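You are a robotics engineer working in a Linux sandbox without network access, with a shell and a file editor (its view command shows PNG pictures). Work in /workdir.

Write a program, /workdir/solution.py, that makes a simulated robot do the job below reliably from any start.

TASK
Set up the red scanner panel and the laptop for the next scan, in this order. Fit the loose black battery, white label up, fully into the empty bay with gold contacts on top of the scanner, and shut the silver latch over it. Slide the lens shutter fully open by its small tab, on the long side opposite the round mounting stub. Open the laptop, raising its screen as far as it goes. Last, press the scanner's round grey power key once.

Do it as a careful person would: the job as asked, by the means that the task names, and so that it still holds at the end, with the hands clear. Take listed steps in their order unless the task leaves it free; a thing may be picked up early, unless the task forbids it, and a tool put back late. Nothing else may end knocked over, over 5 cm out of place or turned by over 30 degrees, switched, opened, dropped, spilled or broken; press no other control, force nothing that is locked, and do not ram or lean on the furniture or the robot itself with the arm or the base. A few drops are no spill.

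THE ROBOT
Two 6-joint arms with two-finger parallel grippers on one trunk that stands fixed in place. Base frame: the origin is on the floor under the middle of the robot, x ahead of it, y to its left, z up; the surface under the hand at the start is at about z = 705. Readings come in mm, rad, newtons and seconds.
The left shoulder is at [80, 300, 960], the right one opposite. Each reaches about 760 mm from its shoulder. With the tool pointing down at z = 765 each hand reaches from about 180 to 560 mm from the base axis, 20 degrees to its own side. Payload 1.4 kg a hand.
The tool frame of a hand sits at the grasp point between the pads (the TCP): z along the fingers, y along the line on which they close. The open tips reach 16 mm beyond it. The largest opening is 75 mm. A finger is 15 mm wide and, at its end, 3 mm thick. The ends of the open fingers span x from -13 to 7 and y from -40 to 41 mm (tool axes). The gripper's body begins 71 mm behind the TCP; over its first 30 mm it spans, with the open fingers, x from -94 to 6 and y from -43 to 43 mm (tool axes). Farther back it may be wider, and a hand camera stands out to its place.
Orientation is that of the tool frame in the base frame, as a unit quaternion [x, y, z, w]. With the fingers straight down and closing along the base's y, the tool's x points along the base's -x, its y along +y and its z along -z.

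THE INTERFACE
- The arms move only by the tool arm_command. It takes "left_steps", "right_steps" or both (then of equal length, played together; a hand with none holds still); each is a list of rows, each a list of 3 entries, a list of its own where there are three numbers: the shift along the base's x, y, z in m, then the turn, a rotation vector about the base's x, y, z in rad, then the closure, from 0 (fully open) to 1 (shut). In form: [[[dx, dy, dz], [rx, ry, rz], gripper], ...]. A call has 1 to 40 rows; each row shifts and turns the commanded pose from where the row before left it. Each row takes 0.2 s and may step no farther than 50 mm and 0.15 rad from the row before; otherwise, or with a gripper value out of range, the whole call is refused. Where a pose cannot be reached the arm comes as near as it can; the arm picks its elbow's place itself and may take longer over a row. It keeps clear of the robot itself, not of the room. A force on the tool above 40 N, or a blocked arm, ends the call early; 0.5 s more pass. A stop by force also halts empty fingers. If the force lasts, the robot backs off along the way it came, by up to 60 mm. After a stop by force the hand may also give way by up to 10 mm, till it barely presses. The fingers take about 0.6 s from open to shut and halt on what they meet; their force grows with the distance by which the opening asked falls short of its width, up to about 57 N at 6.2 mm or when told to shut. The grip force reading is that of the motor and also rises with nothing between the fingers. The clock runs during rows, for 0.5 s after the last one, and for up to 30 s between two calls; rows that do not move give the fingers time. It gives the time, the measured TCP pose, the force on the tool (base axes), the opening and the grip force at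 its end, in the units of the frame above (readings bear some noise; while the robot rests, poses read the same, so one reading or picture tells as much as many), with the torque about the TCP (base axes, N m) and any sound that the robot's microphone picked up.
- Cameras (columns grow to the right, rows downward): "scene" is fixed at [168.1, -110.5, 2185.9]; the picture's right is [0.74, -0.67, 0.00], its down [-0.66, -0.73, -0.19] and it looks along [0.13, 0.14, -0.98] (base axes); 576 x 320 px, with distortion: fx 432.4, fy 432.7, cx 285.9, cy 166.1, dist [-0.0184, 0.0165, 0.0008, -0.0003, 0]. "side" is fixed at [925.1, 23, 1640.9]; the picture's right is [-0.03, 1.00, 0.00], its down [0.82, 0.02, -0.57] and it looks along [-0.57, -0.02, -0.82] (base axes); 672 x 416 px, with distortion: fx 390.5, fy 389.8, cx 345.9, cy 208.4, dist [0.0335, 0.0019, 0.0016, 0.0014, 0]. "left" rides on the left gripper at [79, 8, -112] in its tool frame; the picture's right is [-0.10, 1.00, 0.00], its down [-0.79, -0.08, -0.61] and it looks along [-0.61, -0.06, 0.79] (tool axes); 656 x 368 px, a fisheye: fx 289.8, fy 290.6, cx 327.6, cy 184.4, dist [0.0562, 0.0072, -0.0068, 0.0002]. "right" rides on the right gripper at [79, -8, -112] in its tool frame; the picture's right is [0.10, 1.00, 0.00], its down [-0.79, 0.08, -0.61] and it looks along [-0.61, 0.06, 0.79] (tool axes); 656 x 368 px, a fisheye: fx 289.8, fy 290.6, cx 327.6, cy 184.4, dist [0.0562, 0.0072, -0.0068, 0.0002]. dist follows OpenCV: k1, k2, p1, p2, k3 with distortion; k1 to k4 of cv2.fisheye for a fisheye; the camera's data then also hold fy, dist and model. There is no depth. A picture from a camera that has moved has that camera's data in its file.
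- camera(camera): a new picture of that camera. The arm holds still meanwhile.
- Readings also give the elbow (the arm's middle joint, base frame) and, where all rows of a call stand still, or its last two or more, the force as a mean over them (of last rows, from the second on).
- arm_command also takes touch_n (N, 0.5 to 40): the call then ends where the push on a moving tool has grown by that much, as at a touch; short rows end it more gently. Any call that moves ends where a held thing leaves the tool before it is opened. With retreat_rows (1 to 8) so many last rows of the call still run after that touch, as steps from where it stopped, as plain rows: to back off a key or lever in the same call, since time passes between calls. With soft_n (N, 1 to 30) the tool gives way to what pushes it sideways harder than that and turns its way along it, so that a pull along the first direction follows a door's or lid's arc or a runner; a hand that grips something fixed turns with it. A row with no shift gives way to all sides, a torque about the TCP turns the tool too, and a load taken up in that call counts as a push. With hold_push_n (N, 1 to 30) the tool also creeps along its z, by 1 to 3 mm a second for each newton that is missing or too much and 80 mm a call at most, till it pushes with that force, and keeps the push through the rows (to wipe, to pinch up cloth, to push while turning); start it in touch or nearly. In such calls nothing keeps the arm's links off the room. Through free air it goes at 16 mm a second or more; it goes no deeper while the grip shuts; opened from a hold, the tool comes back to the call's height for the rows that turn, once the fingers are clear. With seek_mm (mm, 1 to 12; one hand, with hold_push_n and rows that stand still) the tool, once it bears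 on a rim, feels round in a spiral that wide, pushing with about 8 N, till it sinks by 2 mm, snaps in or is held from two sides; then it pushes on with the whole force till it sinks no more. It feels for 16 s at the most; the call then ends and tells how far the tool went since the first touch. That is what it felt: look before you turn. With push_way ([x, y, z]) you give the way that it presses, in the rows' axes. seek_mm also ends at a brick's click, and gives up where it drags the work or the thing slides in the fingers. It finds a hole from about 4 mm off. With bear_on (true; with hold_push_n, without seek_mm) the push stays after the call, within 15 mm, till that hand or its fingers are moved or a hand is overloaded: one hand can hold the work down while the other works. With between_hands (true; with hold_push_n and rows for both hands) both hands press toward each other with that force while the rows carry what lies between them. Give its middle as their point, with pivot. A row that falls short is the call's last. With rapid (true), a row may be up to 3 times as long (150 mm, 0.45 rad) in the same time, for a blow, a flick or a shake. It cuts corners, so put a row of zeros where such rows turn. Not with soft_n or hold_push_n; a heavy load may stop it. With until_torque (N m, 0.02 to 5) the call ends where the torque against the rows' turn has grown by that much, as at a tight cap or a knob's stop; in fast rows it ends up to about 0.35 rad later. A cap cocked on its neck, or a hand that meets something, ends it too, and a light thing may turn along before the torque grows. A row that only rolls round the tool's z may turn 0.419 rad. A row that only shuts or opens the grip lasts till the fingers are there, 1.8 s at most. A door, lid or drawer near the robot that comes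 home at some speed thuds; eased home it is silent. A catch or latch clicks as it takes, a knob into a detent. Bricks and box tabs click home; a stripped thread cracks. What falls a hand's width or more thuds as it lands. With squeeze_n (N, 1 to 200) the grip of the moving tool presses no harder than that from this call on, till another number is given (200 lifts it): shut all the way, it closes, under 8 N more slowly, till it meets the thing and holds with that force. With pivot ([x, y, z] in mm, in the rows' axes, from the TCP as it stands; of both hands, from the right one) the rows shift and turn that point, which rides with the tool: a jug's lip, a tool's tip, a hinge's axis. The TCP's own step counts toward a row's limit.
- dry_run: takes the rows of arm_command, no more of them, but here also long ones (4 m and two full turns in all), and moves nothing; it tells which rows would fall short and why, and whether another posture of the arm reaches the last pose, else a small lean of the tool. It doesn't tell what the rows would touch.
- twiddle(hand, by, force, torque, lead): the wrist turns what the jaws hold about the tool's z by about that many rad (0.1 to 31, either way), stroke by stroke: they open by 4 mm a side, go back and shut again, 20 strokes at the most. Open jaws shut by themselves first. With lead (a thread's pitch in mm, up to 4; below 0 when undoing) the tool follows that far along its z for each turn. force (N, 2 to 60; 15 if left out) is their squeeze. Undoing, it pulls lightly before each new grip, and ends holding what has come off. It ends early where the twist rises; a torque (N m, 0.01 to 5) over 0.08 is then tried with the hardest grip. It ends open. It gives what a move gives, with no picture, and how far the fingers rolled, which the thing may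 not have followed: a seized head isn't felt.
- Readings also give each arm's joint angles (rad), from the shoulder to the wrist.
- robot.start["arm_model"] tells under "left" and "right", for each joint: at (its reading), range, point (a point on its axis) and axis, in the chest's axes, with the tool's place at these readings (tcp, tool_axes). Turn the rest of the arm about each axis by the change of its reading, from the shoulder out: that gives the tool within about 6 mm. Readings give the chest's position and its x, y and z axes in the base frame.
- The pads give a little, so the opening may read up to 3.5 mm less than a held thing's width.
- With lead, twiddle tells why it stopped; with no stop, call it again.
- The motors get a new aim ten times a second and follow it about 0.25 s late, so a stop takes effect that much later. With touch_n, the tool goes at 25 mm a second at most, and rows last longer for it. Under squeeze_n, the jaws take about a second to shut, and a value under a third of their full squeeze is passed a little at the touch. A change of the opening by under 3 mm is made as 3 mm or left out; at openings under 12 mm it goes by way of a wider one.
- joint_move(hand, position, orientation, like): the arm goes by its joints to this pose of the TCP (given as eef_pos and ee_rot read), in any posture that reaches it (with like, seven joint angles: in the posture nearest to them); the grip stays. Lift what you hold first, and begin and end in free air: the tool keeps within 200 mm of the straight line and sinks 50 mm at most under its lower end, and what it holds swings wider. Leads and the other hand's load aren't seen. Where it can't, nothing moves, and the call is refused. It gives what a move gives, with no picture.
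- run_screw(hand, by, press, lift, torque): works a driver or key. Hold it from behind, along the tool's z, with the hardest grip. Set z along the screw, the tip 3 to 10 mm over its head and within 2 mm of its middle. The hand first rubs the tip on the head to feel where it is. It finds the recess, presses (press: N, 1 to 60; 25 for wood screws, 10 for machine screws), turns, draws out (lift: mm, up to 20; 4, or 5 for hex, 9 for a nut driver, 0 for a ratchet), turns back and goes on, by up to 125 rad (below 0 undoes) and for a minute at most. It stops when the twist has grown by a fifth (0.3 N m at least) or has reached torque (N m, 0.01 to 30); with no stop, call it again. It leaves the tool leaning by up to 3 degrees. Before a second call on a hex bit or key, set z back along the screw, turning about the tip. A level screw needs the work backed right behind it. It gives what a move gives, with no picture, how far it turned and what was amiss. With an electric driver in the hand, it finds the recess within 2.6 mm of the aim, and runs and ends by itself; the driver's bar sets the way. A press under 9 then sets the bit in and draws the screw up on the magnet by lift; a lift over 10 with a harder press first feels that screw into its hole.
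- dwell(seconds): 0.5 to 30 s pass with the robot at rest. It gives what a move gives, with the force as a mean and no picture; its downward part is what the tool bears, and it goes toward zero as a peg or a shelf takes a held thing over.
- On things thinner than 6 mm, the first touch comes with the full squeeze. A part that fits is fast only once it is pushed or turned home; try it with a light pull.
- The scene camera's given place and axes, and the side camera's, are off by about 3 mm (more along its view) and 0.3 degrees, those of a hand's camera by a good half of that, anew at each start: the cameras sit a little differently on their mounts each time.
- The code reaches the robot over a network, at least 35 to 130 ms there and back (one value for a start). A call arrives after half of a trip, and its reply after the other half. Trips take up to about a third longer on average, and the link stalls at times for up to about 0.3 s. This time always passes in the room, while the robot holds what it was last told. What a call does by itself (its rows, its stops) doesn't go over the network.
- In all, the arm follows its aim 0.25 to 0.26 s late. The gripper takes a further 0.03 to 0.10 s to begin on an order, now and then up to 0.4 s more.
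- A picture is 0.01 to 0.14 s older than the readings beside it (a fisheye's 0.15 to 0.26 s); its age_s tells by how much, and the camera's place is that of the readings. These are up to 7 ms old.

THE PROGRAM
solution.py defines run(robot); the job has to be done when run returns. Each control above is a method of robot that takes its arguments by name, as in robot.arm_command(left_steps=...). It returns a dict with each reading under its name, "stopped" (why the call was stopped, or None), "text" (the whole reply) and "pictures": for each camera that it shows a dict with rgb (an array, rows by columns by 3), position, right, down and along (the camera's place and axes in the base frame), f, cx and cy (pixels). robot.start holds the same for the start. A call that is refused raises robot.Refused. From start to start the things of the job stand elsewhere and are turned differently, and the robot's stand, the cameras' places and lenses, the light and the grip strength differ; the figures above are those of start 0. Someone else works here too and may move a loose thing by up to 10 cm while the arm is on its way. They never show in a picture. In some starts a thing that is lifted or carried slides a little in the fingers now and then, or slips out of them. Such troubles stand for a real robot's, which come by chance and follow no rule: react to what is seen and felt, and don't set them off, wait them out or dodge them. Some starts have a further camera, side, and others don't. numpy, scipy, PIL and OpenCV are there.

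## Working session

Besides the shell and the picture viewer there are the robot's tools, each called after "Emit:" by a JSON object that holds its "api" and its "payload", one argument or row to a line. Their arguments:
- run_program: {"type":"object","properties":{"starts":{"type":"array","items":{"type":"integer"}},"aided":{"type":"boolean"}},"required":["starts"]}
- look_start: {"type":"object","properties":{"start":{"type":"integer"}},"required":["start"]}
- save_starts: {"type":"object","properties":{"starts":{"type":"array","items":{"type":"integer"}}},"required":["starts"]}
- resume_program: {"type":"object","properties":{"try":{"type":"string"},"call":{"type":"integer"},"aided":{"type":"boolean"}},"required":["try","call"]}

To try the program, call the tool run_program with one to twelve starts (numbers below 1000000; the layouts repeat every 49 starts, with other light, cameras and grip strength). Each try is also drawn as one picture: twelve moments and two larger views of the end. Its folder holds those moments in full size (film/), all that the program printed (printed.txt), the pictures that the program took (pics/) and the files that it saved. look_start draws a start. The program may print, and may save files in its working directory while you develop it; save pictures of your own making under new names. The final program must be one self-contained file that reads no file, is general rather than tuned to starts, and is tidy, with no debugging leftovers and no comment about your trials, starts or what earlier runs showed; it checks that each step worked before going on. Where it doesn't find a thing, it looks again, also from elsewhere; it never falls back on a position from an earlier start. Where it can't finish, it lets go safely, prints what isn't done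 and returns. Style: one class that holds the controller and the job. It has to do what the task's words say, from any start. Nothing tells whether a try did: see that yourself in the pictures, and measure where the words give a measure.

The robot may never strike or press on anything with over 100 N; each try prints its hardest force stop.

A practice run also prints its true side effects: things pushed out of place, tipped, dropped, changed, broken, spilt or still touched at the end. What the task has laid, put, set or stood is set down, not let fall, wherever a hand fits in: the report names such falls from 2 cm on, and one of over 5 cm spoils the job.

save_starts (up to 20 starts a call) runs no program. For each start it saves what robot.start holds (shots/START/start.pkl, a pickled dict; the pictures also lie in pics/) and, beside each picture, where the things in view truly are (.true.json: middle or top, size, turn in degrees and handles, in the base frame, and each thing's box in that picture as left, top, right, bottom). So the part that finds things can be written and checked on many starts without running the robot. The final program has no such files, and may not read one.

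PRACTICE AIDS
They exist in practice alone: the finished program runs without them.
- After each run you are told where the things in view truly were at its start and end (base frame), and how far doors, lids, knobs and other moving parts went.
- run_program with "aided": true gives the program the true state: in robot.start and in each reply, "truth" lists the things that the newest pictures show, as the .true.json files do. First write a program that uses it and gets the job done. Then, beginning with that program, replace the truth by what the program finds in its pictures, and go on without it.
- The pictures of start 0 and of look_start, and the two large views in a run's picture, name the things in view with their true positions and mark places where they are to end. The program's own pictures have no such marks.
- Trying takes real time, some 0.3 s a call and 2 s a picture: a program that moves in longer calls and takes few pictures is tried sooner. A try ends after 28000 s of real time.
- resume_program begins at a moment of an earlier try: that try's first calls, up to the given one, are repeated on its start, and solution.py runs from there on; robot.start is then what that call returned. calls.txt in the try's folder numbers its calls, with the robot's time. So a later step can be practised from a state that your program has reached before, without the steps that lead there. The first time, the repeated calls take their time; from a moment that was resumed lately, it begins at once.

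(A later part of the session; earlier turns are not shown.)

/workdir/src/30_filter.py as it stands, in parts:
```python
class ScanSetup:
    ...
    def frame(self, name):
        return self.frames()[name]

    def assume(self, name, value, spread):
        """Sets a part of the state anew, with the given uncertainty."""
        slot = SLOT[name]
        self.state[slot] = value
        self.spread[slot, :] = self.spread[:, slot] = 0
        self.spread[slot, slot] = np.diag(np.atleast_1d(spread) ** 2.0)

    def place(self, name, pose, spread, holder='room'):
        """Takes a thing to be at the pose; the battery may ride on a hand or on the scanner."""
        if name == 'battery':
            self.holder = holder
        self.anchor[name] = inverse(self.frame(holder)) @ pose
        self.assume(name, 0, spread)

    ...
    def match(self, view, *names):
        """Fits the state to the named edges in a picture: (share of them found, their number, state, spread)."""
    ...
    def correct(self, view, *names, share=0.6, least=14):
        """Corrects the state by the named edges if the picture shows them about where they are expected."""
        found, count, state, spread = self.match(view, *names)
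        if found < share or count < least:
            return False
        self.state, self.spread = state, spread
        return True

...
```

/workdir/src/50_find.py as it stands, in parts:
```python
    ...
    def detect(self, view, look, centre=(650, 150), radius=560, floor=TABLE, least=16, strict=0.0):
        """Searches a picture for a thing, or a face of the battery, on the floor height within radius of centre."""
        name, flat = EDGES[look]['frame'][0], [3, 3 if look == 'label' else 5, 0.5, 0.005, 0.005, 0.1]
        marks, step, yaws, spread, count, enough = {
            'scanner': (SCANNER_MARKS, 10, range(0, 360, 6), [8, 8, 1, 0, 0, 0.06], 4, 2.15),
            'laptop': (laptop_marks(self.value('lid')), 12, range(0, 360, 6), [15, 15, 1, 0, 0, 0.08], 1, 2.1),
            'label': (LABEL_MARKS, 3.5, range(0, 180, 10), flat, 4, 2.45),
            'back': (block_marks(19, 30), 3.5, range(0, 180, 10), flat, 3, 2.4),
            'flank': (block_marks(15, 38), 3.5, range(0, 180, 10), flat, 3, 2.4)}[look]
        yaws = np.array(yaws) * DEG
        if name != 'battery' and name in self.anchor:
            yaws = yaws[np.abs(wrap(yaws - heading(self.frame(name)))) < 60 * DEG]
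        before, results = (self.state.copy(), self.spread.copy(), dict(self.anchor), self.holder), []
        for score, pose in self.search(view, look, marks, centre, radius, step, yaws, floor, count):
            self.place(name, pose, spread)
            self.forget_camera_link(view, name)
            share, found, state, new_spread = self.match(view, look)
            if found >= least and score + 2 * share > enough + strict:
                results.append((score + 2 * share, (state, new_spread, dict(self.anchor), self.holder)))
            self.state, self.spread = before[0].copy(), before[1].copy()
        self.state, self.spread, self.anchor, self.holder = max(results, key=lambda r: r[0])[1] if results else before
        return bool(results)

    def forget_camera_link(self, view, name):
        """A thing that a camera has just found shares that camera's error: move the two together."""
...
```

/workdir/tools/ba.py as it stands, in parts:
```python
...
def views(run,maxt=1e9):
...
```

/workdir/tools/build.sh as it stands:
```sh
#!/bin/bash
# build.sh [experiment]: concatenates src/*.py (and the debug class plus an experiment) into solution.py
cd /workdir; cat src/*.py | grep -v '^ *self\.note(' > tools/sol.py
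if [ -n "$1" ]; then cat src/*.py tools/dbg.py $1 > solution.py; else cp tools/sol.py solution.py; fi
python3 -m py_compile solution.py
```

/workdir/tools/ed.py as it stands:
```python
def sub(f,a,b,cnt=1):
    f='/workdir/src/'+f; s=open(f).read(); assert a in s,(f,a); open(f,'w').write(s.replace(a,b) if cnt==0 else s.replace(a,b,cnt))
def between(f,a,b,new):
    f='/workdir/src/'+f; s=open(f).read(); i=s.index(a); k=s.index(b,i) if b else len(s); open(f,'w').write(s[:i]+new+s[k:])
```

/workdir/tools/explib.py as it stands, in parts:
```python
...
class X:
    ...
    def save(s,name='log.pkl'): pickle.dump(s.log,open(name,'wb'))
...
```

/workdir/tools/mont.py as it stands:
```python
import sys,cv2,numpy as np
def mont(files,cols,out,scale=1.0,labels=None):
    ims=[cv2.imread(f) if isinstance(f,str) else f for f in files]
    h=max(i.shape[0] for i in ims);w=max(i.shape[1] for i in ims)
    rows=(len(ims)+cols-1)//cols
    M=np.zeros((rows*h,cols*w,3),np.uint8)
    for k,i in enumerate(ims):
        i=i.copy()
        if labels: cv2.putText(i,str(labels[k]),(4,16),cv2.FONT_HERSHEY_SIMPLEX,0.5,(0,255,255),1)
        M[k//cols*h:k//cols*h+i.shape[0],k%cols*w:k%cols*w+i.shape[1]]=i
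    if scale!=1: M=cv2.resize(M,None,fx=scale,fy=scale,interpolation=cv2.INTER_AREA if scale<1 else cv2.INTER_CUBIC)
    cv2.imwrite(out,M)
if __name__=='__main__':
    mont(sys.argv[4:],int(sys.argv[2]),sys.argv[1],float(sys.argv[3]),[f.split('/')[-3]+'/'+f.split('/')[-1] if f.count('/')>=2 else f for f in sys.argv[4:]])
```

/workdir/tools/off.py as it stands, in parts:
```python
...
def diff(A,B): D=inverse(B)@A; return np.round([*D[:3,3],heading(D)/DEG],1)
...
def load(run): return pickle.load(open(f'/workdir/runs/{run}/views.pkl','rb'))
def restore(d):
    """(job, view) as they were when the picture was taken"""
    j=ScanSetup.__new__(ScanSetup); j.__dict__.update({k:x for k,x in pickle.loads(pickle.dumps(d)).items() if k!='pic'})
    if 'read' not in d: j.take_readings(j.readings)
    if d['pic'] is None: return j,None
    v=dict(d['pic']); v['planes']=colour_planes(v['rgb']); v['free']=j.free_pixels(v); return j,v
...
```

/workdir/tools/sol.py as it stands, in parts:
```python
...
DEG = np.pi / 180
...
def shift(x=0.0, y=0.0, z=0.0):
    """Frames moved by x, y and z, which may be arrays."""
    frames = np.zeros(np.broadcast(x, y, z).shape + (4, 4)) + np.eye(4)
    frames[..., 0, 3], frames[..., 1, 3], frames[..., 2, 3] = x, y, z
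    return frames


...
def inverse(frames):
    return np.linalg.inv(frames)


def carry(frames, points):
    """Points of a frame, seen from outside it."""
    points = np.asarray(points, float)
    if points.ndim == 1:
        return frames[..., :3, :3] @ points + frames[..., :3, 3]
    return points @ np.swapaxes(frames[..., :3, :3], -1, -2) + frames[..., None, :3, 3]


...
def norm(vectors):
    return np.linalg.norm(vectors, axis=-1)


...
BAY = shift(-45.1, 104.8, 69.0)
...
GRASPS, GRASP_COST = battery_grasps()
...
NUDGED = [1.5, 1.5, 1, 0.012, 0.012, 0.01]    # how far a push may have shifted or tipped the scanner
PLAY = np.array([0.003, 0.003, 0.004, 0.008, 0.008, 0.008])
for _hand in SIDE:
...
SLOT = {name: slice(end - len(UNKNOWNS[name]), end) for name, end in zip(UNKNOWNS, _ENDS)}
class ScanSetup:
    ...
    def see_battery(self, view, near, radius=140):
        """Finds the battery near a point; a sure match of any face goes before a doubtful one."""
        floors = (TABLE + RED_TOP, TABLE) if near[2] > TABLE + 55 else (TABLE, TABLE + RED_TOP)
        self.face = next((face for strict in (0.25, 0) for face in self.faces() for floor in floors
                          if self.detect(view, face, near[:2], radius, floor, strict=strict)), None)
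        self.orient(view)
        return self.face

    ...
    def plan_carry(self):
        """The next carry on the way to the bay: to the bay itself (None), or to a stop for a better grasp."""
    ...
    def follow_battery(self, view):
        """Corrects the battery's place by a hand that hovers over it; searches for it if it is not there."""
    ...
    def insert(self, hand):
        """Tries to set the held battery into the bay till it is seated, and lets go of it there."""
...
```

Emit:
{"api": "run_program", "payload": {
  "starts": [24,73,122,269,416,39,88,411],
  "aided": true
}}

```text
start 24: the program ran to its end; ended at 624 s after 519 calls; force stops 0; side effects: none; picture: runs/071_start24/film.png
truly, at the start (base frame, mm): red scanner panel middle [481.0, 19.0, 755.0], turned 121.0 degrees; battery latch middle [442.0, -19.0, 811.0], turned to 90.0 degrees (shut 0.0, open 90.0); lens shutter middle [427.0, 133.0, 742.0], slid to 0.0 (shut 0.0, open 34.0); laptop lid middle [563.0, 549.0, 815.0], turned to 30.0 degrees (shut 0.0, open 110.0); scanner power key middle [605.0, 49.0, 775.0], slid to -0.0 (shut 0.0, open 2.0); battery pack middle [212.0, 283.0, 720.0], turned -45.0 degrees; laptop space key middle [497.0, 561.0, 738.0], slid to -0.0 (shut 0.0, open 2.0); laptop middle [527.0, 553.0, 725.0], turned -42.0 degrees; laptop enter key middle [624.0, 496.0, 738.0], slid to -0.0 (shut 0.0, open 2.0); scanner scan key middle [571.0, 28.0, 775.0], slid to -0.0 (shut 0.0, open 2.0); laptop escape key middle [475.0, 710.0, 738.0], slid to -0.0 (shut 0.0, open 2.0)
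truly, at the end (base frame, mm): red scanner panel middle [481.0, 19.0, 755.0], turned 121.0 degrees; battery latch middle [431.0, -64.0, 811.0], turned to 0.0 degrees (shut 0.0, open 90.0); lens shutter middle [427.0, 133.0, 742.0], slid to 0.0 (shut 0.0, open 34.0); laptop lid middle [563.0, 549.0, 815.0], turned to 30.0 degrees (shut 0.0, open 110.0); scanner power key middle [605.0, 48.0, 775.0], slid to -0.0 (shut 0.0, open 2.0); scanner scan key middle [571.0, 28.0, 775.0], slid to -0.0 (shut 0.0, open 2.0); battery pack middle [414.0, -74.0, 789.0], turned 121.0 degrees
truly, parts that move: battery latch turns from 0 (shut) to 90 (open) degrees: 90 at the start, -0 to 90 on the way, 0 at the end; lens shutter slides from 0 (shut) to 34 (open) mm: 0 at the start, 0 to 0 on the way, 0 at the end; laptop lid turns from 0 (shut) to 110 (open) degrees: 30 at the start, 30 to 30 on the way, 30 at the end; scanner power key slides from 0 (shut) to 2 (open) mm: -0 at the start, -0 to 1.5 on the way, -0 at the end; laptop space key slides from 0 (shut) to 2 (open) mm: -0 at the start, -0 to -0 on the way, -0 at the end; laptop enter key slides from 0 (shut) to 2 (open) mm: -0 at the start, -0 to -0 on the way, -0 at the end; scanner scan key slides from 0 (shut) to 2 (open) mm: -0 at the start, -0 to -0 on the way, -0 at the end; laptop escape key slides from 0 (shut) to 2 (open) mm: -0 at the start, -0 to -0 on the way, -0 at the end

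start 73: the program ran to its end; ended at 625 s after 538 calls; force stops 1, the hardest at 40 N; side effects: none; picture: runs/071_start73/film.png
truly, at the start (base frame, mm): red scanner panel middle [481.0, 19.0, 755.0], turned 121.0 degrees; battery latch middle [442.0, -19.0, 811.0], turned to 90.0 degrees (shut 0.0, open 90.0); lens shutter middle [427.0, 133.0, 742.0], slid to 0.0 (shut 0.0, open 34.0); laptop lid middle [563.0, 549.0, 815.0], turned to 30.0 degrees (shut 0.0, open 110.0); scanner power key middle [605.0, 49.0, 775.0], slid to -0.0 (shut 0.0, open 2.0); battery pack middle [212.0, 283.0, 720.0], turned -45.0 degrees; laptop space key middle [497.0, 561.0, 738.0], slid to -0.0 (shut 0.0, open 2.0); laptop middle [527.0, 553.0, 725.0], turned -42.0 degrees; laptop enter key middle [624.0, 496.0, 738.0], slid to -0.0 (shut 0.0, open 2.0); scanner scan key middle [571.0, 28.0, 775.0], slid to -0.0 (shut 0.0, open 2.0); laptop escape key middle [475.0, 710.0, 738.0], slid to -0.0 (shut 0.0, open 2.0)
truly, at the end (base frame, mm): red scanner panel middle [481.0, 19.0, 755.0], turned 121.0 degrees; battery latch middle [431.0, -64.0, 811.0], turned to 0.0 degrees (shut 0.0, open 90.0); lens shutter middle [427.0, 133.0, 742.0], slid to 0.0 (shut 0.0, open 34.0); laptop lid middle [563.0, 549.0, 815.0], turned to 30.0 degrees (shut 0.0, open 110.0); scanner power key middle [605.0, 48.0, 775.0], slid to -0.0 (shut 0.0, open 2.0); scanner scan key middle [571.0, 28.0, 775.0], slid to -0.0 (shut 0.0, open 2.0); battery pack middle [414.0, -74.0, 789.0], turned 121.0 degrees
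truly, parts that move: battery latch turns from 0 (shut) to 90 (open) degrees: 90 at the start, -0 to 90 on the way, 0 at the end; lens shutter slides from 0 (shut) to 34 (open) mm: 0 at the start, 0 to 0 on the way, 0 at the end; laptop lid turns from 0 (shut) to 110 (open) degrees: 30 at the start, 30 to 30 on the way, 30 at the end; scanner power key slides from 0 (shut) to 2 (open) mm: -0 at the start, -0 to 1.5 on the way, -0 at the end; laptop space key slides from 0 (shut) to 2 (open) mm: -0 at the start, -0 to -0 on the way, -0 at the end; laptop enter key slides from 0 (shut) to 2 (open) mm: -0 at the start, -0 to -0 on the way, -0 at the end; scanner scan key slides from 0 (shut) to 2 (open) mm: -0 at the start, -0 to -0 on the way, -0 at the end; laptop escape key slides from 0 (shut) to 2 (open) mm: -0 at the start, -0 to -0 on the way, -0 at the end

start 122: the program ran to its end; ended at 651 s after 522 calls; force stops 2, the hardest at 40 N; side effects: none; picture: runs/071_start122/film.png
truly, at the start (base frame, mm): red scanner panel middle [481.0, 19.0, 755.0], turned 121.0 degrees; battery latch middle [442.0, -19.0, 811.0], turned to 90.0 degrees (shut 0.0, open 90.0); lens shutter middle [427.0, 133.0, 742.0], slid to 0.0 (shut 0.0, open 34.0); laptop lid middle [563.0, 549.0, 815.0], turned to 30.0 degrees (shut 0.0, open 110.0); scanner power key middle [605.0, 49.0, 775.0], slid to -0.0 (shut 0.0, open 2.0); battery pack middle [212.0, 283.0, 720.0], turned -45.0 degrees; laptop space key middle [497.0, 561.0, 738.0], slid to -0.0 (shut 0.0, open 2.0); laptop middle [527.0, 553.0, 725.0], turned -42.0 degrees; laptop enter key middle [624.0, 496.0, 738.0], slid to -0.0 (shut 0.0, open 2.0); scanner scan key middle [571.0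, 28.0, 775.0], slid to -0.0 (shut 0.0, open 2.0); laptop escape key middle [475.0, 710.0, 738.0], slid to -0.0 (shut 0.0, open 2.0)
truly, at the end (base frame, mm): red scanner panel middle [481.0, 19.0, 755.0], turned 121.0 degrees; battery latch middle [431.0, -64.0, 811.0], turned to 0.0 degrees (shut 0.0, open 90.0); lens shutter middle [427.0, 133.0, 742.0], slid to 0.0 (shut 0.0, open 34.0); laptop lid middle [563.0, 549.0, 815.0], turned to 30.0 degrees (shut 0.0, open 110.0); scanner power key middle [605.0, 48.0, 775.0], slid to -0.0 (shut 0.0, open 2.0); scanner scan key middle [571.0, 28.0, 775.0], slid to -0.0 (shut 0.0, open 2.0); battery pack middle [414.0, -74.0, 789.0], turned 121.0 degrees
truly, parts that move: battery latch turns from 0 (shut) to 90 (open) degrees: 90 at the start, -0 to 90 on the way, 0 at the end; lens shutter slides from 0 (shut) to 34 (open) mm: 0 at the start, 0 to 0 on the way, 0 at the end; laptop lid turns from 0 (shut) to 110 (open) degrees: 30 at the start, 30 to 30 on the way, 30 at the end; scanner power key slides from 0 (shut) to 2 (open) mm: -0 at the start, -0 to 1.5 on the way, -0 at the end; laptop space key slides from 0 (shut) to 2 (open) mm: -0 at the start, -0 to -0 on the way, -0 at the end; laptop enter key slides from 0 (shut) to 2 (open) mm: -0 at the start, -0 to -0 on the way, -0 at the end; scanner scan key slides from 0 (shut) to 2 (open) mm: -0 at the start, -0 to -0 on the way, -0 at the end; laptop escape key slides from 0 (shut) to 2 (open) mm: -0 at the start, -0 to -0 on the way, -0 at the end

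start 269: the program ran to its end; ended at 580 s after 504 calls; force stops 3, the hardest at 40 N; side effects: none; picture: runs/071_start269/film.png
truly, at the start (base frame, mm): red scanner panel middle [481.0, 19.0, 755.0], turned 121.0 degrees; battery latch middle [442.0, -19.0, 811.0], turned to 90.0 degrees (shut 0.0, open 90.0); lens shutter middle [427.0, 133.0, 742.0], slid to 0.0 (shut 0.0, open 34.0); laptop lid middle [563.0, 549.0, 815.0], turned to 30.0 degrees (shut 0.0, open 110.0); scanner power key middle [605.0, 49.0, 775.0], slid to -0.0 (shut 0.0, open 2.0); battery pack middle [212.0, 283.0, 720.0], turned -45.0 degrees; laptop space key middle [497.0, 561.0, 738.0], slid to -0.0 (shut 0.0, open 2.0); laptop middle [527.0, 553.0, 725.0], turned -42.0 degrees; laptop enter key middle [624.0, 496.0, 738.0], slid to -0.0 (shut 0.0, open 2.0); scanner scan key middle [571.0, 28.0, 775.0], slid to -0.0 (shut 0.0, open 2.0); laptop escape key middle [475.0, 710.0, 738.0], slid to -0.0 (shut 0.0, open 2.0)
truly, at the end (base frame, mm): red scanner panel middle [481.0, 19.0, 755.0], turned 121.0 degrees; battery latch middle [431.0, -64.0, 811.0], turned to 0.0 degrees (shut 0.0, open 90.0); lens shutter middle [427.0, 133.0, 742.0], slid to 0.0 (shut 0.0, open 34.0); laptop lid middle [563.0, 549.0, 815.0], turned to 30.0 degrees (shut 0.0, open 110.0); scanner power key middle [605.0, 48.0, 775.0], slid to -0.0 (shut 0.0, open 2.0); scanner scan key middle [571.0, 28.0, 775.0], slid to -0.0 (shut 0.0, open 2.0); battery pack middle [414.0, -74.0, 789.0], turned 121.0 degrees
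truly, parts that move: battery latch turns from 0 (shut) to 90 (open) degrees: 90 at the start, -0 to 90 on the way, 0 at the end; lens shutter slides from 0 (shut) to 34 (open) mm: 0 at the start, 0 to 0 on the way, 0 at the end; laptop lid turns from 0 (shut) to 110 (open) degrees: 30 at the start, 30 to 30 on the way, 30 at the end; scanner power key slides from 0 (shut) to 2 (open) mm: -0 at the start, -0 to 1.5 on the way, -0 at the end; laptop space key slides from 0 (shut) to 2 (open) mm: -0 at the start, -0 to -0 on the way, -0 at the end; laptop enter key slides from 0 (shut) to 2 (open) mm: -0 at the start, -0 to -0 on the way, -0 at the end; scanner scan key slides from 0 (shut) to 2 (open) mm: -0 at the start, -0 to -0 on the way, -0 at the end; laptop escape key slides from 0 (shut) to 2 (open) mm: -0 at the start, -0 to -0 on the way, -0 at the end

start 416: the program ran to its end; ended at 648 s after 511 calls; force stops 2, the hardest at 40 N; side effects: none; picture: runs/071_start416/film.png
truly, at the start (base frame, mm): red scanner panel middle [481.0, 19.0, 755.0], turned 121.0 degrees; battery latch middle [442.0, -19.0, 811.0], turned to 90.0 degrees (shut 0.0, open 90.0); lens shutter middle [427.0, 133.0, 742.0], slid to 0.0 (shut 0.0, open 34.0); laptop lid middle [563.0, 549.0, 815.0], turned to 30.0 degrees (shut 0.0, open 110.0); scanner power key middle [605.0, 49.0, 775.0], slid to -0.0 (shut 0.0, open 2.0); battery pack middle [212.0, 283.0, 720.0], turned -45.0 degrees; laptop space key middle [497.0, 561.0, 738.0], slid to -0.0 (shut 0.0, open 2.0); laptop middle [527.0, 553.0, 725.0], turned -42.0 degrees; laptop enter key middle [624.0, 496.0, 738.0], slid to -0.0 (shut 0.0, open 2.0); scanner scan key middle [571.0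, 28.0, 775.0], slid to -0.0 (shut 0.0, open 2.0); laptop escape key middle [475.0, 710.0, 738.0], slid to -0.0 (shut 0.0, open 2.0)
truly, at the end (base frame, mm): red scanner panel middle [481.0, 19.0, 755.0], turned 121.0 degrees; battery latch middle [431.0, -64.0, 811.0], turned to 0.0 degrees (shut 0.0, open 90.0); lens shutter middle [427.0, 133.0, 742.0], slid to 0.0 (shut 0.0, open 34.0); laptop lid middle [563.0, 549.0, 815.0], turned to 30.0 degrees (shut 0.0, open 110.0); scanner power key middle [605.0, 48.0, 775.0], slid to -0.0 (shut 0.0, open 2.0); scanner scan key middle [571.0, 28.0, 775.0], slid to -0.0 (shut 0.0, open 2.0); battery pack middle [414.0, -74.0, 789.0], turned 121.0 degrees
truly, parts that move: battery latch turns from 0 (shut) to 90 (open) degrees: 90 at the start, -0 to 90 on the way, 0 at the end; lens shutter slides from 0 (shut) to 34 (open) mm: 0 at the start, 0 to 0 on the way, 0 at the end; laptop lid turns from 0 (shut) to 110 (open) degrees: 30 at the start, 30 to 30 on the way, 30 at the end; scanner power key slides from 0 (shut) to 2 (open) mm: -0 at the start, -0 to 1.5 on the way, -0 at the end; laptop space key slides from 0 (shut) to 2 (open) mm: -0 at the start, -0 to -0 on the way, -0 at the end; laptop enter key slides from 0 (shut) to 2 (open) mm: -0 at the start, -0 to -0 on the way, -0 at the end; scanner scan key slides from 0 (shut) to 2 (open) mm: -0 at the start, -0 to -0 on the way, -0 at the end; laptop escape key slides from 0 (shut) to 2 (open) mm: -0 at the start, -0 to -0 on the way, -0 at the end

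start 39: the program ran to its end; ended at 662 s after 531 calls; force stops 3, the hardest at 40 N; side effects: none; picture: runs/071_start39/film.png
truly, at the start (base frame, mm): red scanner panel middle [462.0, 59.0, 755.0], turned 103.0 degrees; battery latch middle [413.0, 36.0, 811.0], turned to 90.0 degrees (shut 0.0, open 90.0); lens shutter middle [447.0, 184.0, 742.0], slid to 0.0 (shut 0.0, open 34.0); laptop lid middle [563.0, 549.0, 815.0], turned to 30.0 degrees (shut 0.0, open 110.0); scanner power key middle [590.0, 47.0, 775.0], slid to -0.0 (shut 0.0, open 2.0); battery pack middle [212.0, 283.0, 720.0], turned -45.0 degrees; laptop space key middle [497.0, 561.0, 738.0], slid to -0.0 (shut 0.0, open 2.0); laptop middle [527.0, 553.0, 725.0], turned -42.0 degrees; scanner scan key middle [551.0, 38.0, 775.0], slid to -0.0 (shut 0.0, open 2.0); laptop enter key middle [624.0, 496.0, 738.0], slid to -0.0 (shut 0.0, open 2.0); laptop escape key middle [475.0, 710.0, 738.0], slid to -0.0 (shut 0.0, open 2.0)
truly, at the end (base frame, mm): red scanner panel middle [462.0, 59.0, 755.0], turned 103.0 degrees; battery latch middle [389.0, -3.0, 811.0], turned to 0.0 degrees (shut 0.0, open 90.0); lens shutter middle [447.0, 184.0, 742.0], slid to 0.0 (shut 0.0, open 34.0); laptop lid middle [563.0, 549.0, 815.0], turned to 30.0 degrees (shut 0.0, open 110.0); scanner power key middle [590.0, 47.0, 775.0], slid to -0.0 (shut 0.0, open 2.0); scanner scan key middle [551.0, 38.0, 775.0], slid to -0.0 (shut 0.0, open 2.0); battery pack middle [369.0, -8.0, 789.0], turned 103.0 degrees
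truly, parts that move: battery latch turns from 0 (shut) to 90 (open) degrees: 90 at the start, -0 to 90 on the way, 0 at the end; lens shutter slides from 0 (shut) to 34 (open) mm: 0 at the start, 0 to 0 on the way, 0 at the end; laptop lid turns from 0 (shut) to 110 (open) degrees: 30 at the start, 30 to 30 on the way, 30 at the end; scanner power key slides from 0 (shut) to 2 (open) mm: -0 at the start, -0 to 1.5 on the way, -0 at the end; laptop space key slides from 0 (shut) to 2 (open) mm: -0 at the start, -0 to -0 on the way, -0 at the end; scanner scan key slides from 0 (shut) to 2 (open) mm: -0 at the start, -0 to -0 on the way, -0 at the end; laptop enter key slides from 0 (shut) to 2 (open) mm: -0 at the start, -0 to -0 on the way, -0 at the end; laptop escape key slides from 0 (shut) to 2 (open) mm: -0 at the start, -0 to -0 on the way, -0 at the end

start 88: the program ran to its end; ended at 640 s after 539 calls; force stops 5, the hardest at 40 N; side effects: none; picture: runs/071_start88/film.png
truly, at the start (base frame, mm): red scanner panel middle [462.0, 59.0, 755.0], turned 103.0 degrees; battery latch middle [413.0, 36.0, 811.0], turned to 90.0 degrees (shut 0.0, open 90.0); lens shutter middle [447.0, 184.0, 742.0], slid to 0.0 (shut 0.0, open 34.0); laptop lid middle [563.0, 549.0, 815.0], turned to 30.0 degrees (shut 0.0, open 110.0); scanner power key middle [590.0, 47.0, 775.0], slid to -0.0 (shut 0.0, open 2.0); battery pack middle [212.0, 283.0, 720.0], turned -45.0 degrees; laptop space key middle [497.0, 561.0, 738.0], slid to -0.0 (shut 0.0, open 2.0); scanner scan key middle [551.0, 38.0, 775.0], slid to -0.0 (shut 0.0, open 2.0); laptop middle [527.0, 553.0, 725.0], turned -42.0 degrees; laptop enter key middle [624.0,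 496.0, 738.0], slid to -0.0 (shut 0.0, open 2.0); laptop escape key middle [475.0, 710.0, 738.0], slid to -0.0 (shut 0.0, open 2.0)
truly, at the end (base frame, mm): red scanner panel middle [462.0, 59.0, 755.0], turned 103.0 degrees; battery latch middle [389.0, -3.0, 811.0], turned to 0.0 degrees (shut 0.0, open 90.0); lens shutter middle [447.0, 184.0, 742.0], slid to 0.0 (shut 0.0, open 34.0); laptop lid middle [563.0, 549.0, 815.0], turned to 30.0 degrees (shut 0.0, open 110.0); scanner power key middle [590.0, 47.0, 775.0], slid to -0.0 (shut 0.0, open 2.0); scanner scan key middle [551.0, 38.0, 775.0], slid to -0.0 (shut 0.0, open 2.0); battery pack middle [369.0, -8.0, 789.0], turned 103.0 degrees
truly, parts that move: battery latch turns from 0 (shut) to 90 (open) degrees: 90 at the start, -0 to 90 on the way, 0 at the end; lens shutter slides from 0 (shut) to 34 (open) mm: 0 at the start, 0 to 0 on the way, 0 at the end; laptop lid turns from 0 (shut) to 110 (open) degrees: 30 at the start, 30 to 30 on the way, 30 at the end; scanner power key slides from 0 (shut) to 2 (open) mm: -0 at the start, -0 to 1.5 on the way, -0 at the end; laptop space key slides from 0 (shut) to 2 (open) mm: -0 at the start, -0 to -0 on the way, -0 at the end; scanner scan key slides from 0 (shut) to 2 (open) mm: -0 at the start, -0 to -0 on the way, -0 at the end; laptop enter key slides from 0 (shut) to 2 (open) mm: -0 at the start, -0 to -0 on the way, -0 at the end; laptop escape key slides from 0 (shut) to 2 (open) mm: -0 at the start, -0 to -0 on the way, -0 at the end

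start 411: the program ran to its end; ended at 919 s after 698 calls; force stops 0; side effects: scanner was pushed out of place; picture: runs/071_start411/film.png
truly, at the start (base frame, mm): red scanner panel middle [404.0, 114.0, 755.0], turned 91.0 degrees; battery latch middle [352.0, 101.0, 811.0], turned to 90.0 degrees (shut 0.0, open 90.0); lens shutter middle [415.0, 240.0, 742.0], slid to 0.0 (shut 0.0, open 34.0); laptop lid middle [563.0, 549.0, 815.0], turned to 30.0 degrees (shut 0.0, open 110.0); scanner power key middle [527.0, 78.0, 775.0], slid to -0.0 (shut 0.0, open 2.0); battery pack middle [212.0, 283.0, 720.0], turned -45.0 degrees; scanner scan key middle [487.0, 77.0, 775.0], slid to -0.0 (shut 0.0, open 2.0); laptop space key middle [497.0, 561.0, 738.0], slid to -0.0 (shut 0.0, open 2.0); laptop middle [527.0, 553.0, 725.0], turned -42.0 degrees; laptop enter key middle [624.0, 496.0, 738.0], slid to -0.0 (shut 0.0, open 2.0); laptop escape key middle [475.0, 710.0, 738.0], slid to -0.0 (shut 0.0, open 2.0)
truly, at the end (base frame, mm): red scanner panel middle [502.0, 78.0, 755.0], turned 48.0 degrees; battery latch middle [409.0, 101.0, 811.0], turned to 0.0 degrees (shut 0.0, open 90.0); lens shutter middle [595.0, 163.0, 742.0], slid to 0.0 (shut 0.0, open 34.0); laptop lid middle [563.0, 549.0, 815.0], turned to 30.0 degrees (shut 0.0, open 110.0); scanner power key middle [567.0, -32.0, 775.0], slid to -0.0 (shut 0.0, open 2.0); scanner scan key middle [537.0, -6.0, 775.0], slid to -0.0 (shut 0.0, open 2.0); battery pack middle [394.0, 115.0, 789.0], turned 48.0 degrees
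truly, parts that move: battery latch turns from 0 (shut) to 90 (open) degrees: 90 at the start, -0 to 90 on the way, 0 at the end; lens shutter slides from 0 (shut) to 34 (open) mm: 0 at the start, 0 to 0 on the way, 0 at the end; laptop lid turns from 0 (shut) to 110 (open) degrees: 30 at the start, 30 to 30 on the way, 30 at the end; scanner power key slides from 0 (shut) to 2 (open) mm: -0 at the start, -0 to 1.5 on the way, -0 at the end; scanner scan key slides from 0 (shut) to 2 (open) mm: -0 at the start, -0 to -0 on the way, -0 at the end; laptop space key slides from 0 (shut) to 2 (open) mm: -0 at the start, -0 to -0 on the way, -0 at the end; laptop enter key slides from 0 (shut) to 2 (open) mm: -0 at the start, -0 to -0 on the way, -0 at the end; laptop escape key slides from 0 (shut) to 2 (open) mm: -0 at the start, -0 to -0 on the way, -0 at the end
```

```bash
cd /workdir; for d in runs/071_start*; do echo $d $(grep -h '^levers' $d/printed.txt | head -1); grep -h '^SUM' $d/printed.txt; done; grep -v '^  see' runs/071_start411/printed.txt | grep -v '^$' | grep -v '^push' | head -24 | cut -c1-200
```

```text
runs/071_start122 levers [ 0. -576. -340. -94. -67. 14.] out in tool [ 0.49 -0.79 0.38] soft 6.9
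SUM now         4 ..X..XX.X.
SUM out5        0 ..........s
SUM slow        0 ..........
SUM slow5       2 ....X...X.
SUM peck5       0 ....0.....
SUM peck12      5 X.X.X0.XsX.
runs/071_start24 levers [ 0. -577. -341. -94. -68. 14.] out in tool [ 0.48 -0.79 0.38] soft 7.0
SUM now         3 .XX.X.....
SUM out5        0 ..........
SUM slow        1 ....X.....
SUM slow5       3 X.0X....X.
SUM peck5       0 ........0.
SUM peck12      1 ......X...
runs/071_start269 levers [ 0. -579. -341. -94. -68. 14.] out in tool [ 0.48 -0.79 0.38] soft 7.0
SUM now         0 ..........s
SUM out5        1 ...s...X.0.
SUM slow        4 ....X..XXX
SUM slow5       1 ...X....0.
SUM peck5       1 0.Xs.0.....
SUM peck12      2 X.....X...
runs/071_start39 levers [ 0. -568. -336. -89. -41. 15.] out in tool [ 0.03 -0.93 0.36] soft 6.4
SUM now         0 ...s.......
SUM out5        0 ..........
SUM slow        0 ..........
SUM slow5       1 ....X.....
SUM peck5       0 0...0..00.
SUM peck12      3 Xs.s..X....X
runs/071_start411 levers [ 0. -594. -352. -103. 35. -15.] out in tool [0.22 0.9 0.37] soft 7.2
SUM now         0 ..........
SUM out5        1 .X........
SUM slow        5 .XX...XX.X
SUM slow5       1 ....X.....
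SUM peck5       2 .0X.0...X.
SUM peck12      3 .X....X..X
runs/071_start416 levers [ 0. -578. -342. -94. -68. 14.] out in tool [ 0.48 -0.79 0.38] soft 7.0
SUM now         2 ..Xs....X..
SUM out5        0 ..........s
SUM slow        2 X......X..
SUM slow5       3 X....X...X
SUM peck5       2 .......XX.
SUM peck12      3 ...X.X...X
runs/071_start73 levers [ 0. -575. -338. -91. -67. 14.] out in tool [ 0.48 -0.79 0.38] soft 6.9
SUM now         2 ....XX....
SUM out5        1 0...X...0.
SUM slow        0 ..........
SUM slow5       2 ..X...X...
SUM peck5       1 ..X......0
SUM peck12      3 XXs..X.....
runs/071_start88 levers [ 0. -572. -342. -96. -42. 16.] out in tool [ 0.03 -0.93 0.37] soft 6.7
SUM now         1 ..X..s...s..
SUM out5        2 X.s.....X..
SUM slow        0 ..........
SUM slow5       1 .....s..X..
SUM peck5       0 00.000..0.
SUM peck12      1 ....s....X.
pick label left pitch -30 [ 0.  0. 28.] battery at [215.8 282.  705.2   0.   -0.  -45. ]
set down at [ 44.1 -26.6  71.3   0.   -0.  -89.9]
pick label left pitch 0 [ 0.  0. 28.] battery at [438.6 157.9 774.9  -0.7  -0.5   1.4]
 t60
Mishap: the battery slipped out of the fingers
pick label left pitch 0 [ 0.  0. 28.] battery at [307.5  59.6 776.5  -0.    0.   71.5]
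  detect left flank False
  detect left flank False
  detect left flank False
  detect left flank False
pick label right pitch 10 [ 0.  0. 29.] battery at [308.1  60.3 776.7  -0.   -0.   71.9]
drag scanner left hold [-79.3 120.   55.  166.5  44.6  29.4] load [9.6 2.4 0. ] to [ 60.1  -2.4   0.    0.    0.  -32.6] t95
dragged [ 66.3 -14.8   0.3   0.5  -0.1 -25.4]; from home [ 66.3 -14.8   0.3   0.5  -0.1 -25.4] t151
drag scanner right hold [-105.    0.   36.    0.  130.   -0.] load [-7.9  8.7  4.7] to [-14.9  19.5   0.    0.    0.   -9.1] t151
dragged [-18.6  12.9  -0.1  -0.3  -0.7  -8.2]; from home [ 54.7   4.7   0.6  -0.2  -0.6 -33.6] t188
pick label left pitch 10 [  0. -10.  29.] battery at [363.   33.5 704.9   0.   -0.   70.6]
  detect left flank False
  detect left flank False
  detect left flank False
  detect left flank False
  detect left flank False
  detect left flank False
  detect left flank False
  detect left flank False
```

```bash
cd /workdir && grep -v '^$' runs/071_start411/printed.txt | grep -v '^push' | grep -v '^T ' | sed -n 6,100p | cut -c1-150 | grep -v 'flank False'
```

```text
  see 8 left ('left',) 0.93 52 True
  see 9 left ('scanner',) 0.98 125 True
  see 10 left ('scanner',) 0.86 76 True
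  see 10 left ('label',) 1.00 36 True
  see 11 left ('scanner',) 1.00 11 False
  see 11 left ('label',) 1.00 36 True
  see 12 left ('label',) 1.00 36 True
  see 12 left ('scanner', 'latch') 1.00 20 True
set down at [ 44.1 -26.6  71.3   0.   -0.  -89.9]
  see 13 left ('label',) 1.00 36 True
  see 13 left ('scanner', 'latch') 0.87 130 True
pick label left pitch 0 [ 0.  0. 28.] battery at [438.6 157.9 774.9  -0.7  -0.5   1.4]
  see 14 left ('scanner',) 0.94 88 True
  see 14 left ('label',) 1.00 36 True
  see 15 left ('scanner',) 0.97 83 True
  see 15 left ('label',) 1.00 36 True
  see 16 left ('label',) 1.00 33 True
  see 16 left ('scanner', 'latch') 0.94 91 True
 t60
Mishap: the battery slipped out of the fingers
  see 18 scene ('scanner',) 0.76 101 True
  see 18 side ('scanner',) 0.82 86 True
  see 20 scene ('laptop',) 0.90 44 True
  see 20 side ('laptop',) 1.00 49 True
  see 21 left ('scanner',) 0.91 105 True
pick label left pitch 0 [ 0.  0. 28.] battery at [307.5  59.6 776.5  -0.    0.   71.5]
  see 22 left ('scanner',) 0.85 51 True
  see 22 left ('label',) 0.83 30 False
  see 23 left ('scanner',) 0.85 45 True
pick label right pitch 10 [ 0.  0. 29.] battery at [308.1  60.3 776.7  -0.   -0.   71.9]
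  see 23 right ('right',) 0.91 51 True
  see 24 right ('scanner',) 0.94 95 True
  see 25 right ('scanner',) 0.82 47 True
  see 25 right ('label',) 0.83 30 False
drag scanner left hold [-79.3 120.   55.  166.5  44.6  29.4] load [9.6 2.4 0. ] to [ 60.1  -2.4   0.    0.    0.  -32.6] t95
  see 26 left ('scanner',) 0.71 55 True
  see 28 scene ('scanner',) 0.81 105 True
  see 28 side ('scanner',) 0.64 70 False
  see 29 left ('scanner',) 0.83 112 True
dragged [ 66.3 -14.8   0.3   0.5  -0.1 -25.4]; from home [ 66.3 -14.8   0.3   0.5  -0.1 -25.4] t151
drag scanner right hold [-105.    0.   36.    0.  130.   -0.] load [-7.9  8.7  4.7] to [-14.9  19.5   0.    0.    0.   -9.1] t151
  see 29 right ('right',) 0.46 26 False
  see 30 right ('scanner',) 0.93 25 True
  see 32 scene ('scanner',) 0.77 108 True
  see 32 side ('scanner',) 0.67 74 False
  see 32 right ('right',) 0.80 45 True
  see 33 right ('scanner',) 0.71 98 True
dragged [-18.6  12.9  -0.1  -0.3  -0.7  -8.2]; from home [ 54.7   4.7   0.6  -0.2  -0.6 -33.6] t188
pick label left pitch 10 [  0. -10.  29.] battery at [363.   33.5 704.9   0.   -0.   70.6]
  see 34 left ('scanner',) 0.90 45 True
  see 34 left ('label',) 0.08 3 False
  see 35 left ('scanner',) 0.48 29 False
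  see 38 left ('scanner',) 0.86 94 True
pick label left pitch 0 [ 0.  0. 28.] battery at [276.8 183.6 776.6  -0.1  -0.1  40.8]
  see 39 left ('scanner',) 0.92 55 True
  see 39 left ('label',) 0.83 30 False
drag scanner left hold [  81.1  173.4   50.3   35.7 -133.2   45.5] load [ -3.6 -14.5   0. ] to [ -49.9 -161.3    0.     0.     0.    -6.4] t222
  see 40 left ('scanner',) 0.95 42 True
  see 42 scene ('scanner',) 0.75 94 True
  see 42 side ('scanner',) 0.63 69 False
  see 43 left ('scanner',) 0.89 133 True
dragged [ -16.8 -157.9    1.8   -0.1   -0.3   -8.1]; from home [ -46.9 -115.9   -0.5    0.1   -0.3  -41.6] t283
pick label left pitch 20 [ 0.  0. 29.] battery at [302.2 133.1 704.9  -0.   -0.   39.4]
  see 44 left ('scanner',) 0.64 37 True
  see 44 left ('label',) 0.00 0 False
  see 45 left ('scanner',) 0.56 35 False
pick label left pitch 0 [ 0.  0. 28.] battery at [396.  108.1 776.3   0.3  -0.1  49.5]
  see 46 left ('scanner',) 0.97 64 True
  see 46 left ('label',) 1.00 36 True
  see 47 left ('scanner',) 0.94 48 True
  see 47 left ('label',) 0.94 34 True
  see 48 left ('label',) 1.00 33 True
  see 48 left ('scanner', 'latch') 0.96 44 True
  see 49 left ('label',) 1.00 33 True
  see 49 left ('scanner', 'latch') 1.00 50 True
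  see 50 left ('label',) 1.00 33 True
```

```bash
cd /workdir && tools/build.sh && tools/py <<'EOF'
import pickle, numpy as np, cv2
from PIL import Image
V=pickle.load(open('/workdir/runs/071_start411/views.pkl','rb'))
ks=(16,21,22,25,33,38)
ims=[V[k]['pic']['rgb'] for k in ks]
print([ (k,V[k]['pic']['name'],V[k]['readings']['t']) for k in ks])
Image.fromarray(np.vstack([np.hstack(ims[i:i+2]) for i in (0,2,4)])).save('/workdir/v/a.png')
EOF
cat tools/off.py
```

```text
[(16, 'left', 54.8), (21, 'left', 68.1), (22, 'left', 74.0), (25, 'right', 93.8), (33, 'right', 187.7), (38, 'left', 215.1)]
import sys,pickle,time; sys.path.insert(0,'/workdir/tools')
from sol import *
import sol
from truth import truth
from mont import mont
class Fake:
    def __init__(s,start): s.start=start; s.pics=dict(start['pictures'])
    def camera(s,camera): return {'pictures':{camera:s.pics[camera]}}
def shot(s): return ScanSetup(Fake(pickle.load(open(f'/workdir/shots/{s}/start.pkl','rb'))))
def true_frames(T):
    if not isinstance(T,dict): T=truth(T)
    P=lambda t:shift(*t['centre'][:2],TABLE)@turn('z',t['yaw']*DEG)
    return dict(scanner=P(T['red scanner panel']),battery=P(T['battery pack']),laptop=P(T['laptop'])@shift(30.3,137.65))
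def diff(A,B): D=inverse(B)@A; return np.round([*D[:3,3],heading(D)/DEG],1)
def draw(j,view,names,k=1,g=0.6,crop=None):
    im=cv2.resize((255*(view['rgb'][...,::-1]/255.)**g*(0.75+0.25*view['free'][...,None])).astype(np.uint8),None,fx=k,fy=k,interpolation=cv2.INTER_CUBIC)
    for n in names:
        e,px,nn,sc=j.visible_edges(view,EDGES[n],j.state)
        if not len(e): continue
        off,c=find_edges(view,e['colour'],px,nn,np.full(len(e),2.5))
        for p,o,cc in zip(px,off,c): cv2.circle(im,np.int32(np.round(((p+.5)*k-.5)*8)).tolist(),9,(0,255,0) if cc>0.035 and abs(o)<1.5 else (255,80,0),-1,cv2.LINE_AA,3)
    return im
def load(run): return pickle.load(open(f'/workdir/runs/{run}/views.pkl','rb'))
def restore(d):
    """(job, view) as they were when the picture was taken"""
    j=ScanSetup.__new__(ScanSetup); j.__dict__.update({k:x for k,x in pickle.loads(pickle.dumps(d)).items() if k!='pic'})
    if 'read' not in d: j.take_readings(j.readings)
    if d['pic'] is None: return j,None
    v=dict(d['pic']); v['planes']=colour_planes(v['rgb']); v['free']=j.free_pixels(v); return j,v
def ortho(j,view,frame,o,ex,ey,ur,vr,k=5,g=0.45,step=10):
    us=np.arange(ur[0],ur[1],1/k); vs=np.arange(vr[1],vr[0],-1/k); U,W=np.meshgrid(us,vs)
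    P=np.array(o,float)+U[...,None]*np.array(ex,float)+W[...,None]*np.array(ey,float)
    im=cv2.remap(view['rgb'],project(view,carry(inverse(j.camera_frame(view))@frame,P.reshape(-1,3))).reshape(U.shape+(2,)).astype(np.float32),None,cv2.INTER_CUBIC)
    im=im[...,::-1].astype(np.float32); im=(255*np.clip(im/max(np.percentile(im,97),1),0,1)**g).astype(np.uint8).copy()
    for u in range(int(np.ceil(ur[0]/step))*step,int(ur[1]),step):
        x=int((u-ur[0])*k); cv2.putText(im,str(u),(x-10,im.shape[0]-4),0,0.35,(255,0,0))
        for w in range(int(np.ceil(vr[0]/step))*step,int(vr[1]),step): cv2.circle(im,(x,int((vr[1]-w)*k)),1,(0,255,0),-1)
    for w in range(int(np.ceil(vr[0]/step))*step,int(vr[1]),step): cv2.putText(im,str(w),(0,int((vr[1]-w)*k)+3),0,0.35,(255,0,0))
    return im
```

View /workdir/v/a.png

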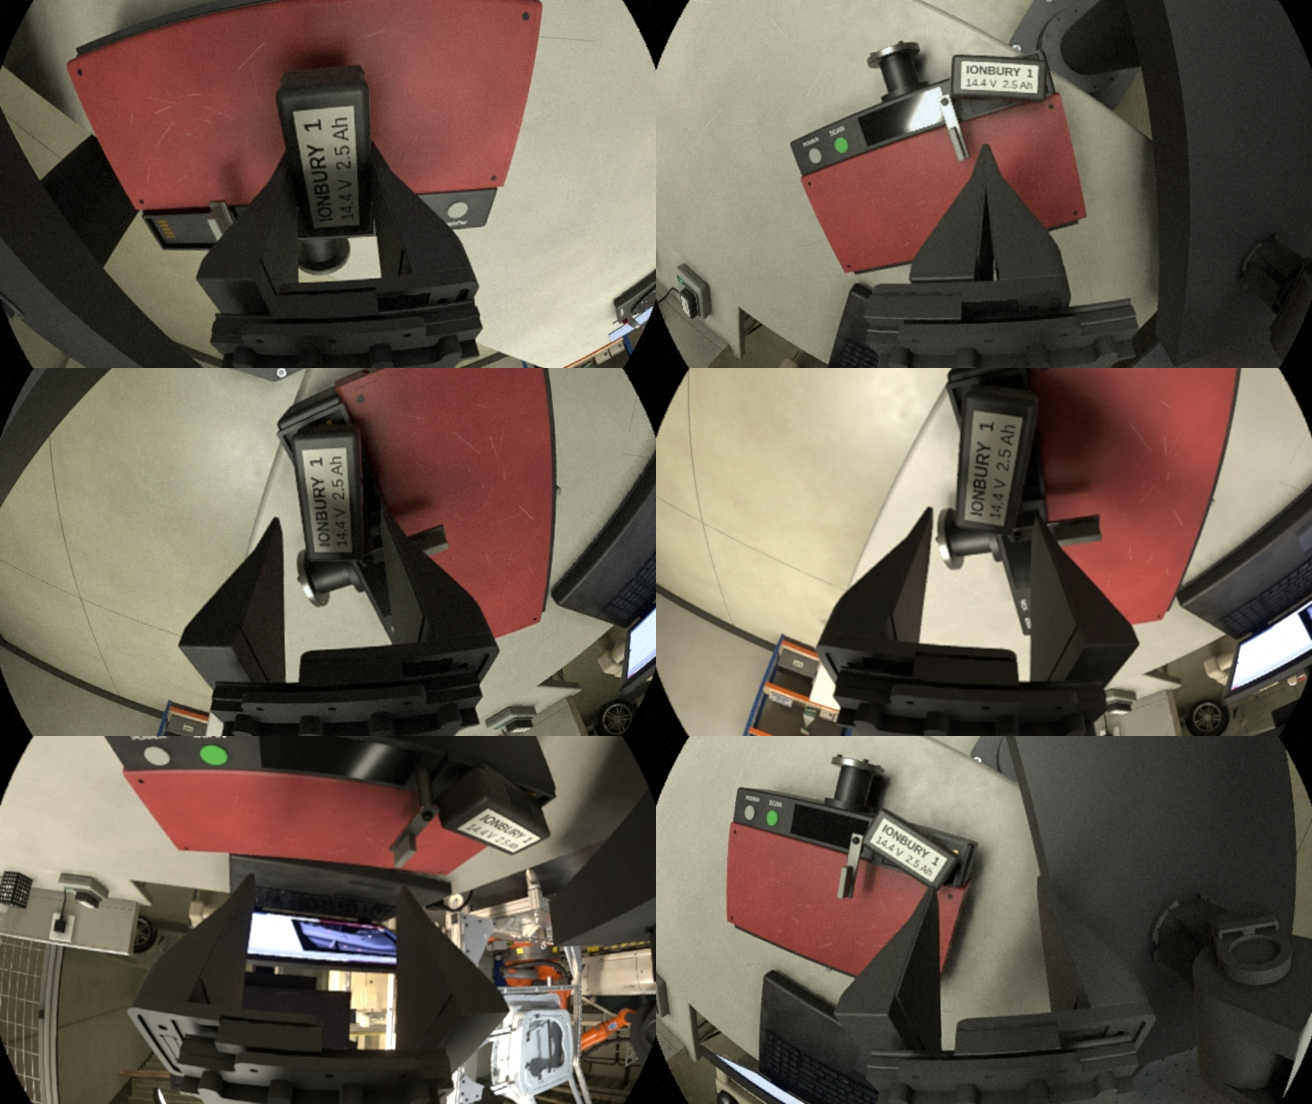

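```bash
cd /workdir && python3 - <<'EOF'
import sys; sys.path.insert(0,'/workdir/tools')
from ed import *
sub('50_find.py', """            self.place(name, pose, spread)
            self.forget_camera_link(view, name)
""", """            on_bay = look == 'label' and norm((self.frame('scanner') @ BAY - pose)[:3, 3]) < 70
            self.place(name, shift(z=3 * on_bay) @ pose, ASKEW if on_bay else spread)
            self.forget_camera_link(view, name)
""")
sub('30_filter.py', """PLAY = np.array""", """ASKEW = [3, 3, 4, 0.08, 0.12, 0.1]    # how a battery may lie on the bay's rim
PLAY = np.array""")
EOF
tools/build.sh && tools/py <<'EOF'
from off import *
np.set_printoptions(suppress=True)
V=load('071_start411')
def rel(j):
    D=inverse(j.frame('scanner')@BAY)@j.frame('battery'); return np.round(np.r_[D[:3,3],Rotation.from_matrix(D[:3,:3]).as_rotvec()/DEG],1), np.sqrt(np.diag(j.spread)[SLOT['battery']]).round(2)
for k in (21,22,23,25,38,39,44):
    j,v=restore(V[k]); 
    if v['name']=='right' and k==23: continue
    j.correct(v,'scanner')
    print(k,v['name'],j.see_battery(v,carry(j.frame('scanner')@BAY,[0,0,30])),*rel(j), j.match(v,'label')[:2])
# first view, then the hover view
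for a,b in ((21,22),(21,25),(38,39)):
    j,v=restore(V[a]); j.correct(v,'scanner'); j.see_battery(v,carry(j.frame('scanner')@BAY,[0,0,30]))
    k,w=restore(V[b]); k.anchor['battery']=j.anchor['battery']; k.assume('battery',j.state[SLOT['battery']],np.sqrt(np.diag(j.spread)[SLOT['battery']])); k.face='label'; k.holder='room'
    before=k.frame('battery'); k.follow_battery(w); print(a,b,k.face,*rel(k),k.match(w,'label')[:2], diff(k.frame('battery'),before))
    k.grasp_cost=GRASP_COST.copy(); p=k.plan_carry(); print('  plan',p and (p[0],p[1],p[2] is None))
EOF
```

```text
Traceback (most recent call last):
  File "<stdin>", line 9, in <module>
  File "/workdir/tools/ed.py", line 2, in sub
    f='/workdir/src/'+f; s=open(f).read(); assert a in s,(f,a); open(f,'w').write(s.replace(a,b) if cnt==0 else s.replace(a,b,cnt))
                                                  ^^^^^^
AssertionError: ('/workdir/src/30_filter.py', 'PLAY = np.array')
Traceback (most recent call last):
  File "<stdin>", line 11, in <module>
  File "/workdir/tools/sol.py", line 1272, in see_battery
    self.face = next((face for strict in (0.25, 0) for face in self.faces() for floor in floors
                ~~~~^^^^^^^^^^^^^^^^^^^^^^^^^^^^^^^^^^^^^^^^^^^^^^^^^^^^^^^^^^^^^^^^^^^^^^^^^^^
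  File "/workdir/tools/sol.py", line 1273, in <genexpr>
    if self.detect(view, face, near[:2], radius, floor, strict=strict)), None)
       ~~~~~~~~~~~^^^^^^^^^^^^^^^^^^^^^^^^^^^^^^^^^^^^^^^^^^^^^^^^^^^^
  File "/workdir/tools/sol.py", line 1159, in detect
    self.place(name, shift(z=3 * on_bay) @ pose, ASKEW if on_bay else spread)
                                                 ^^^^^
NameError: name 'ASKEW' is not defined
```

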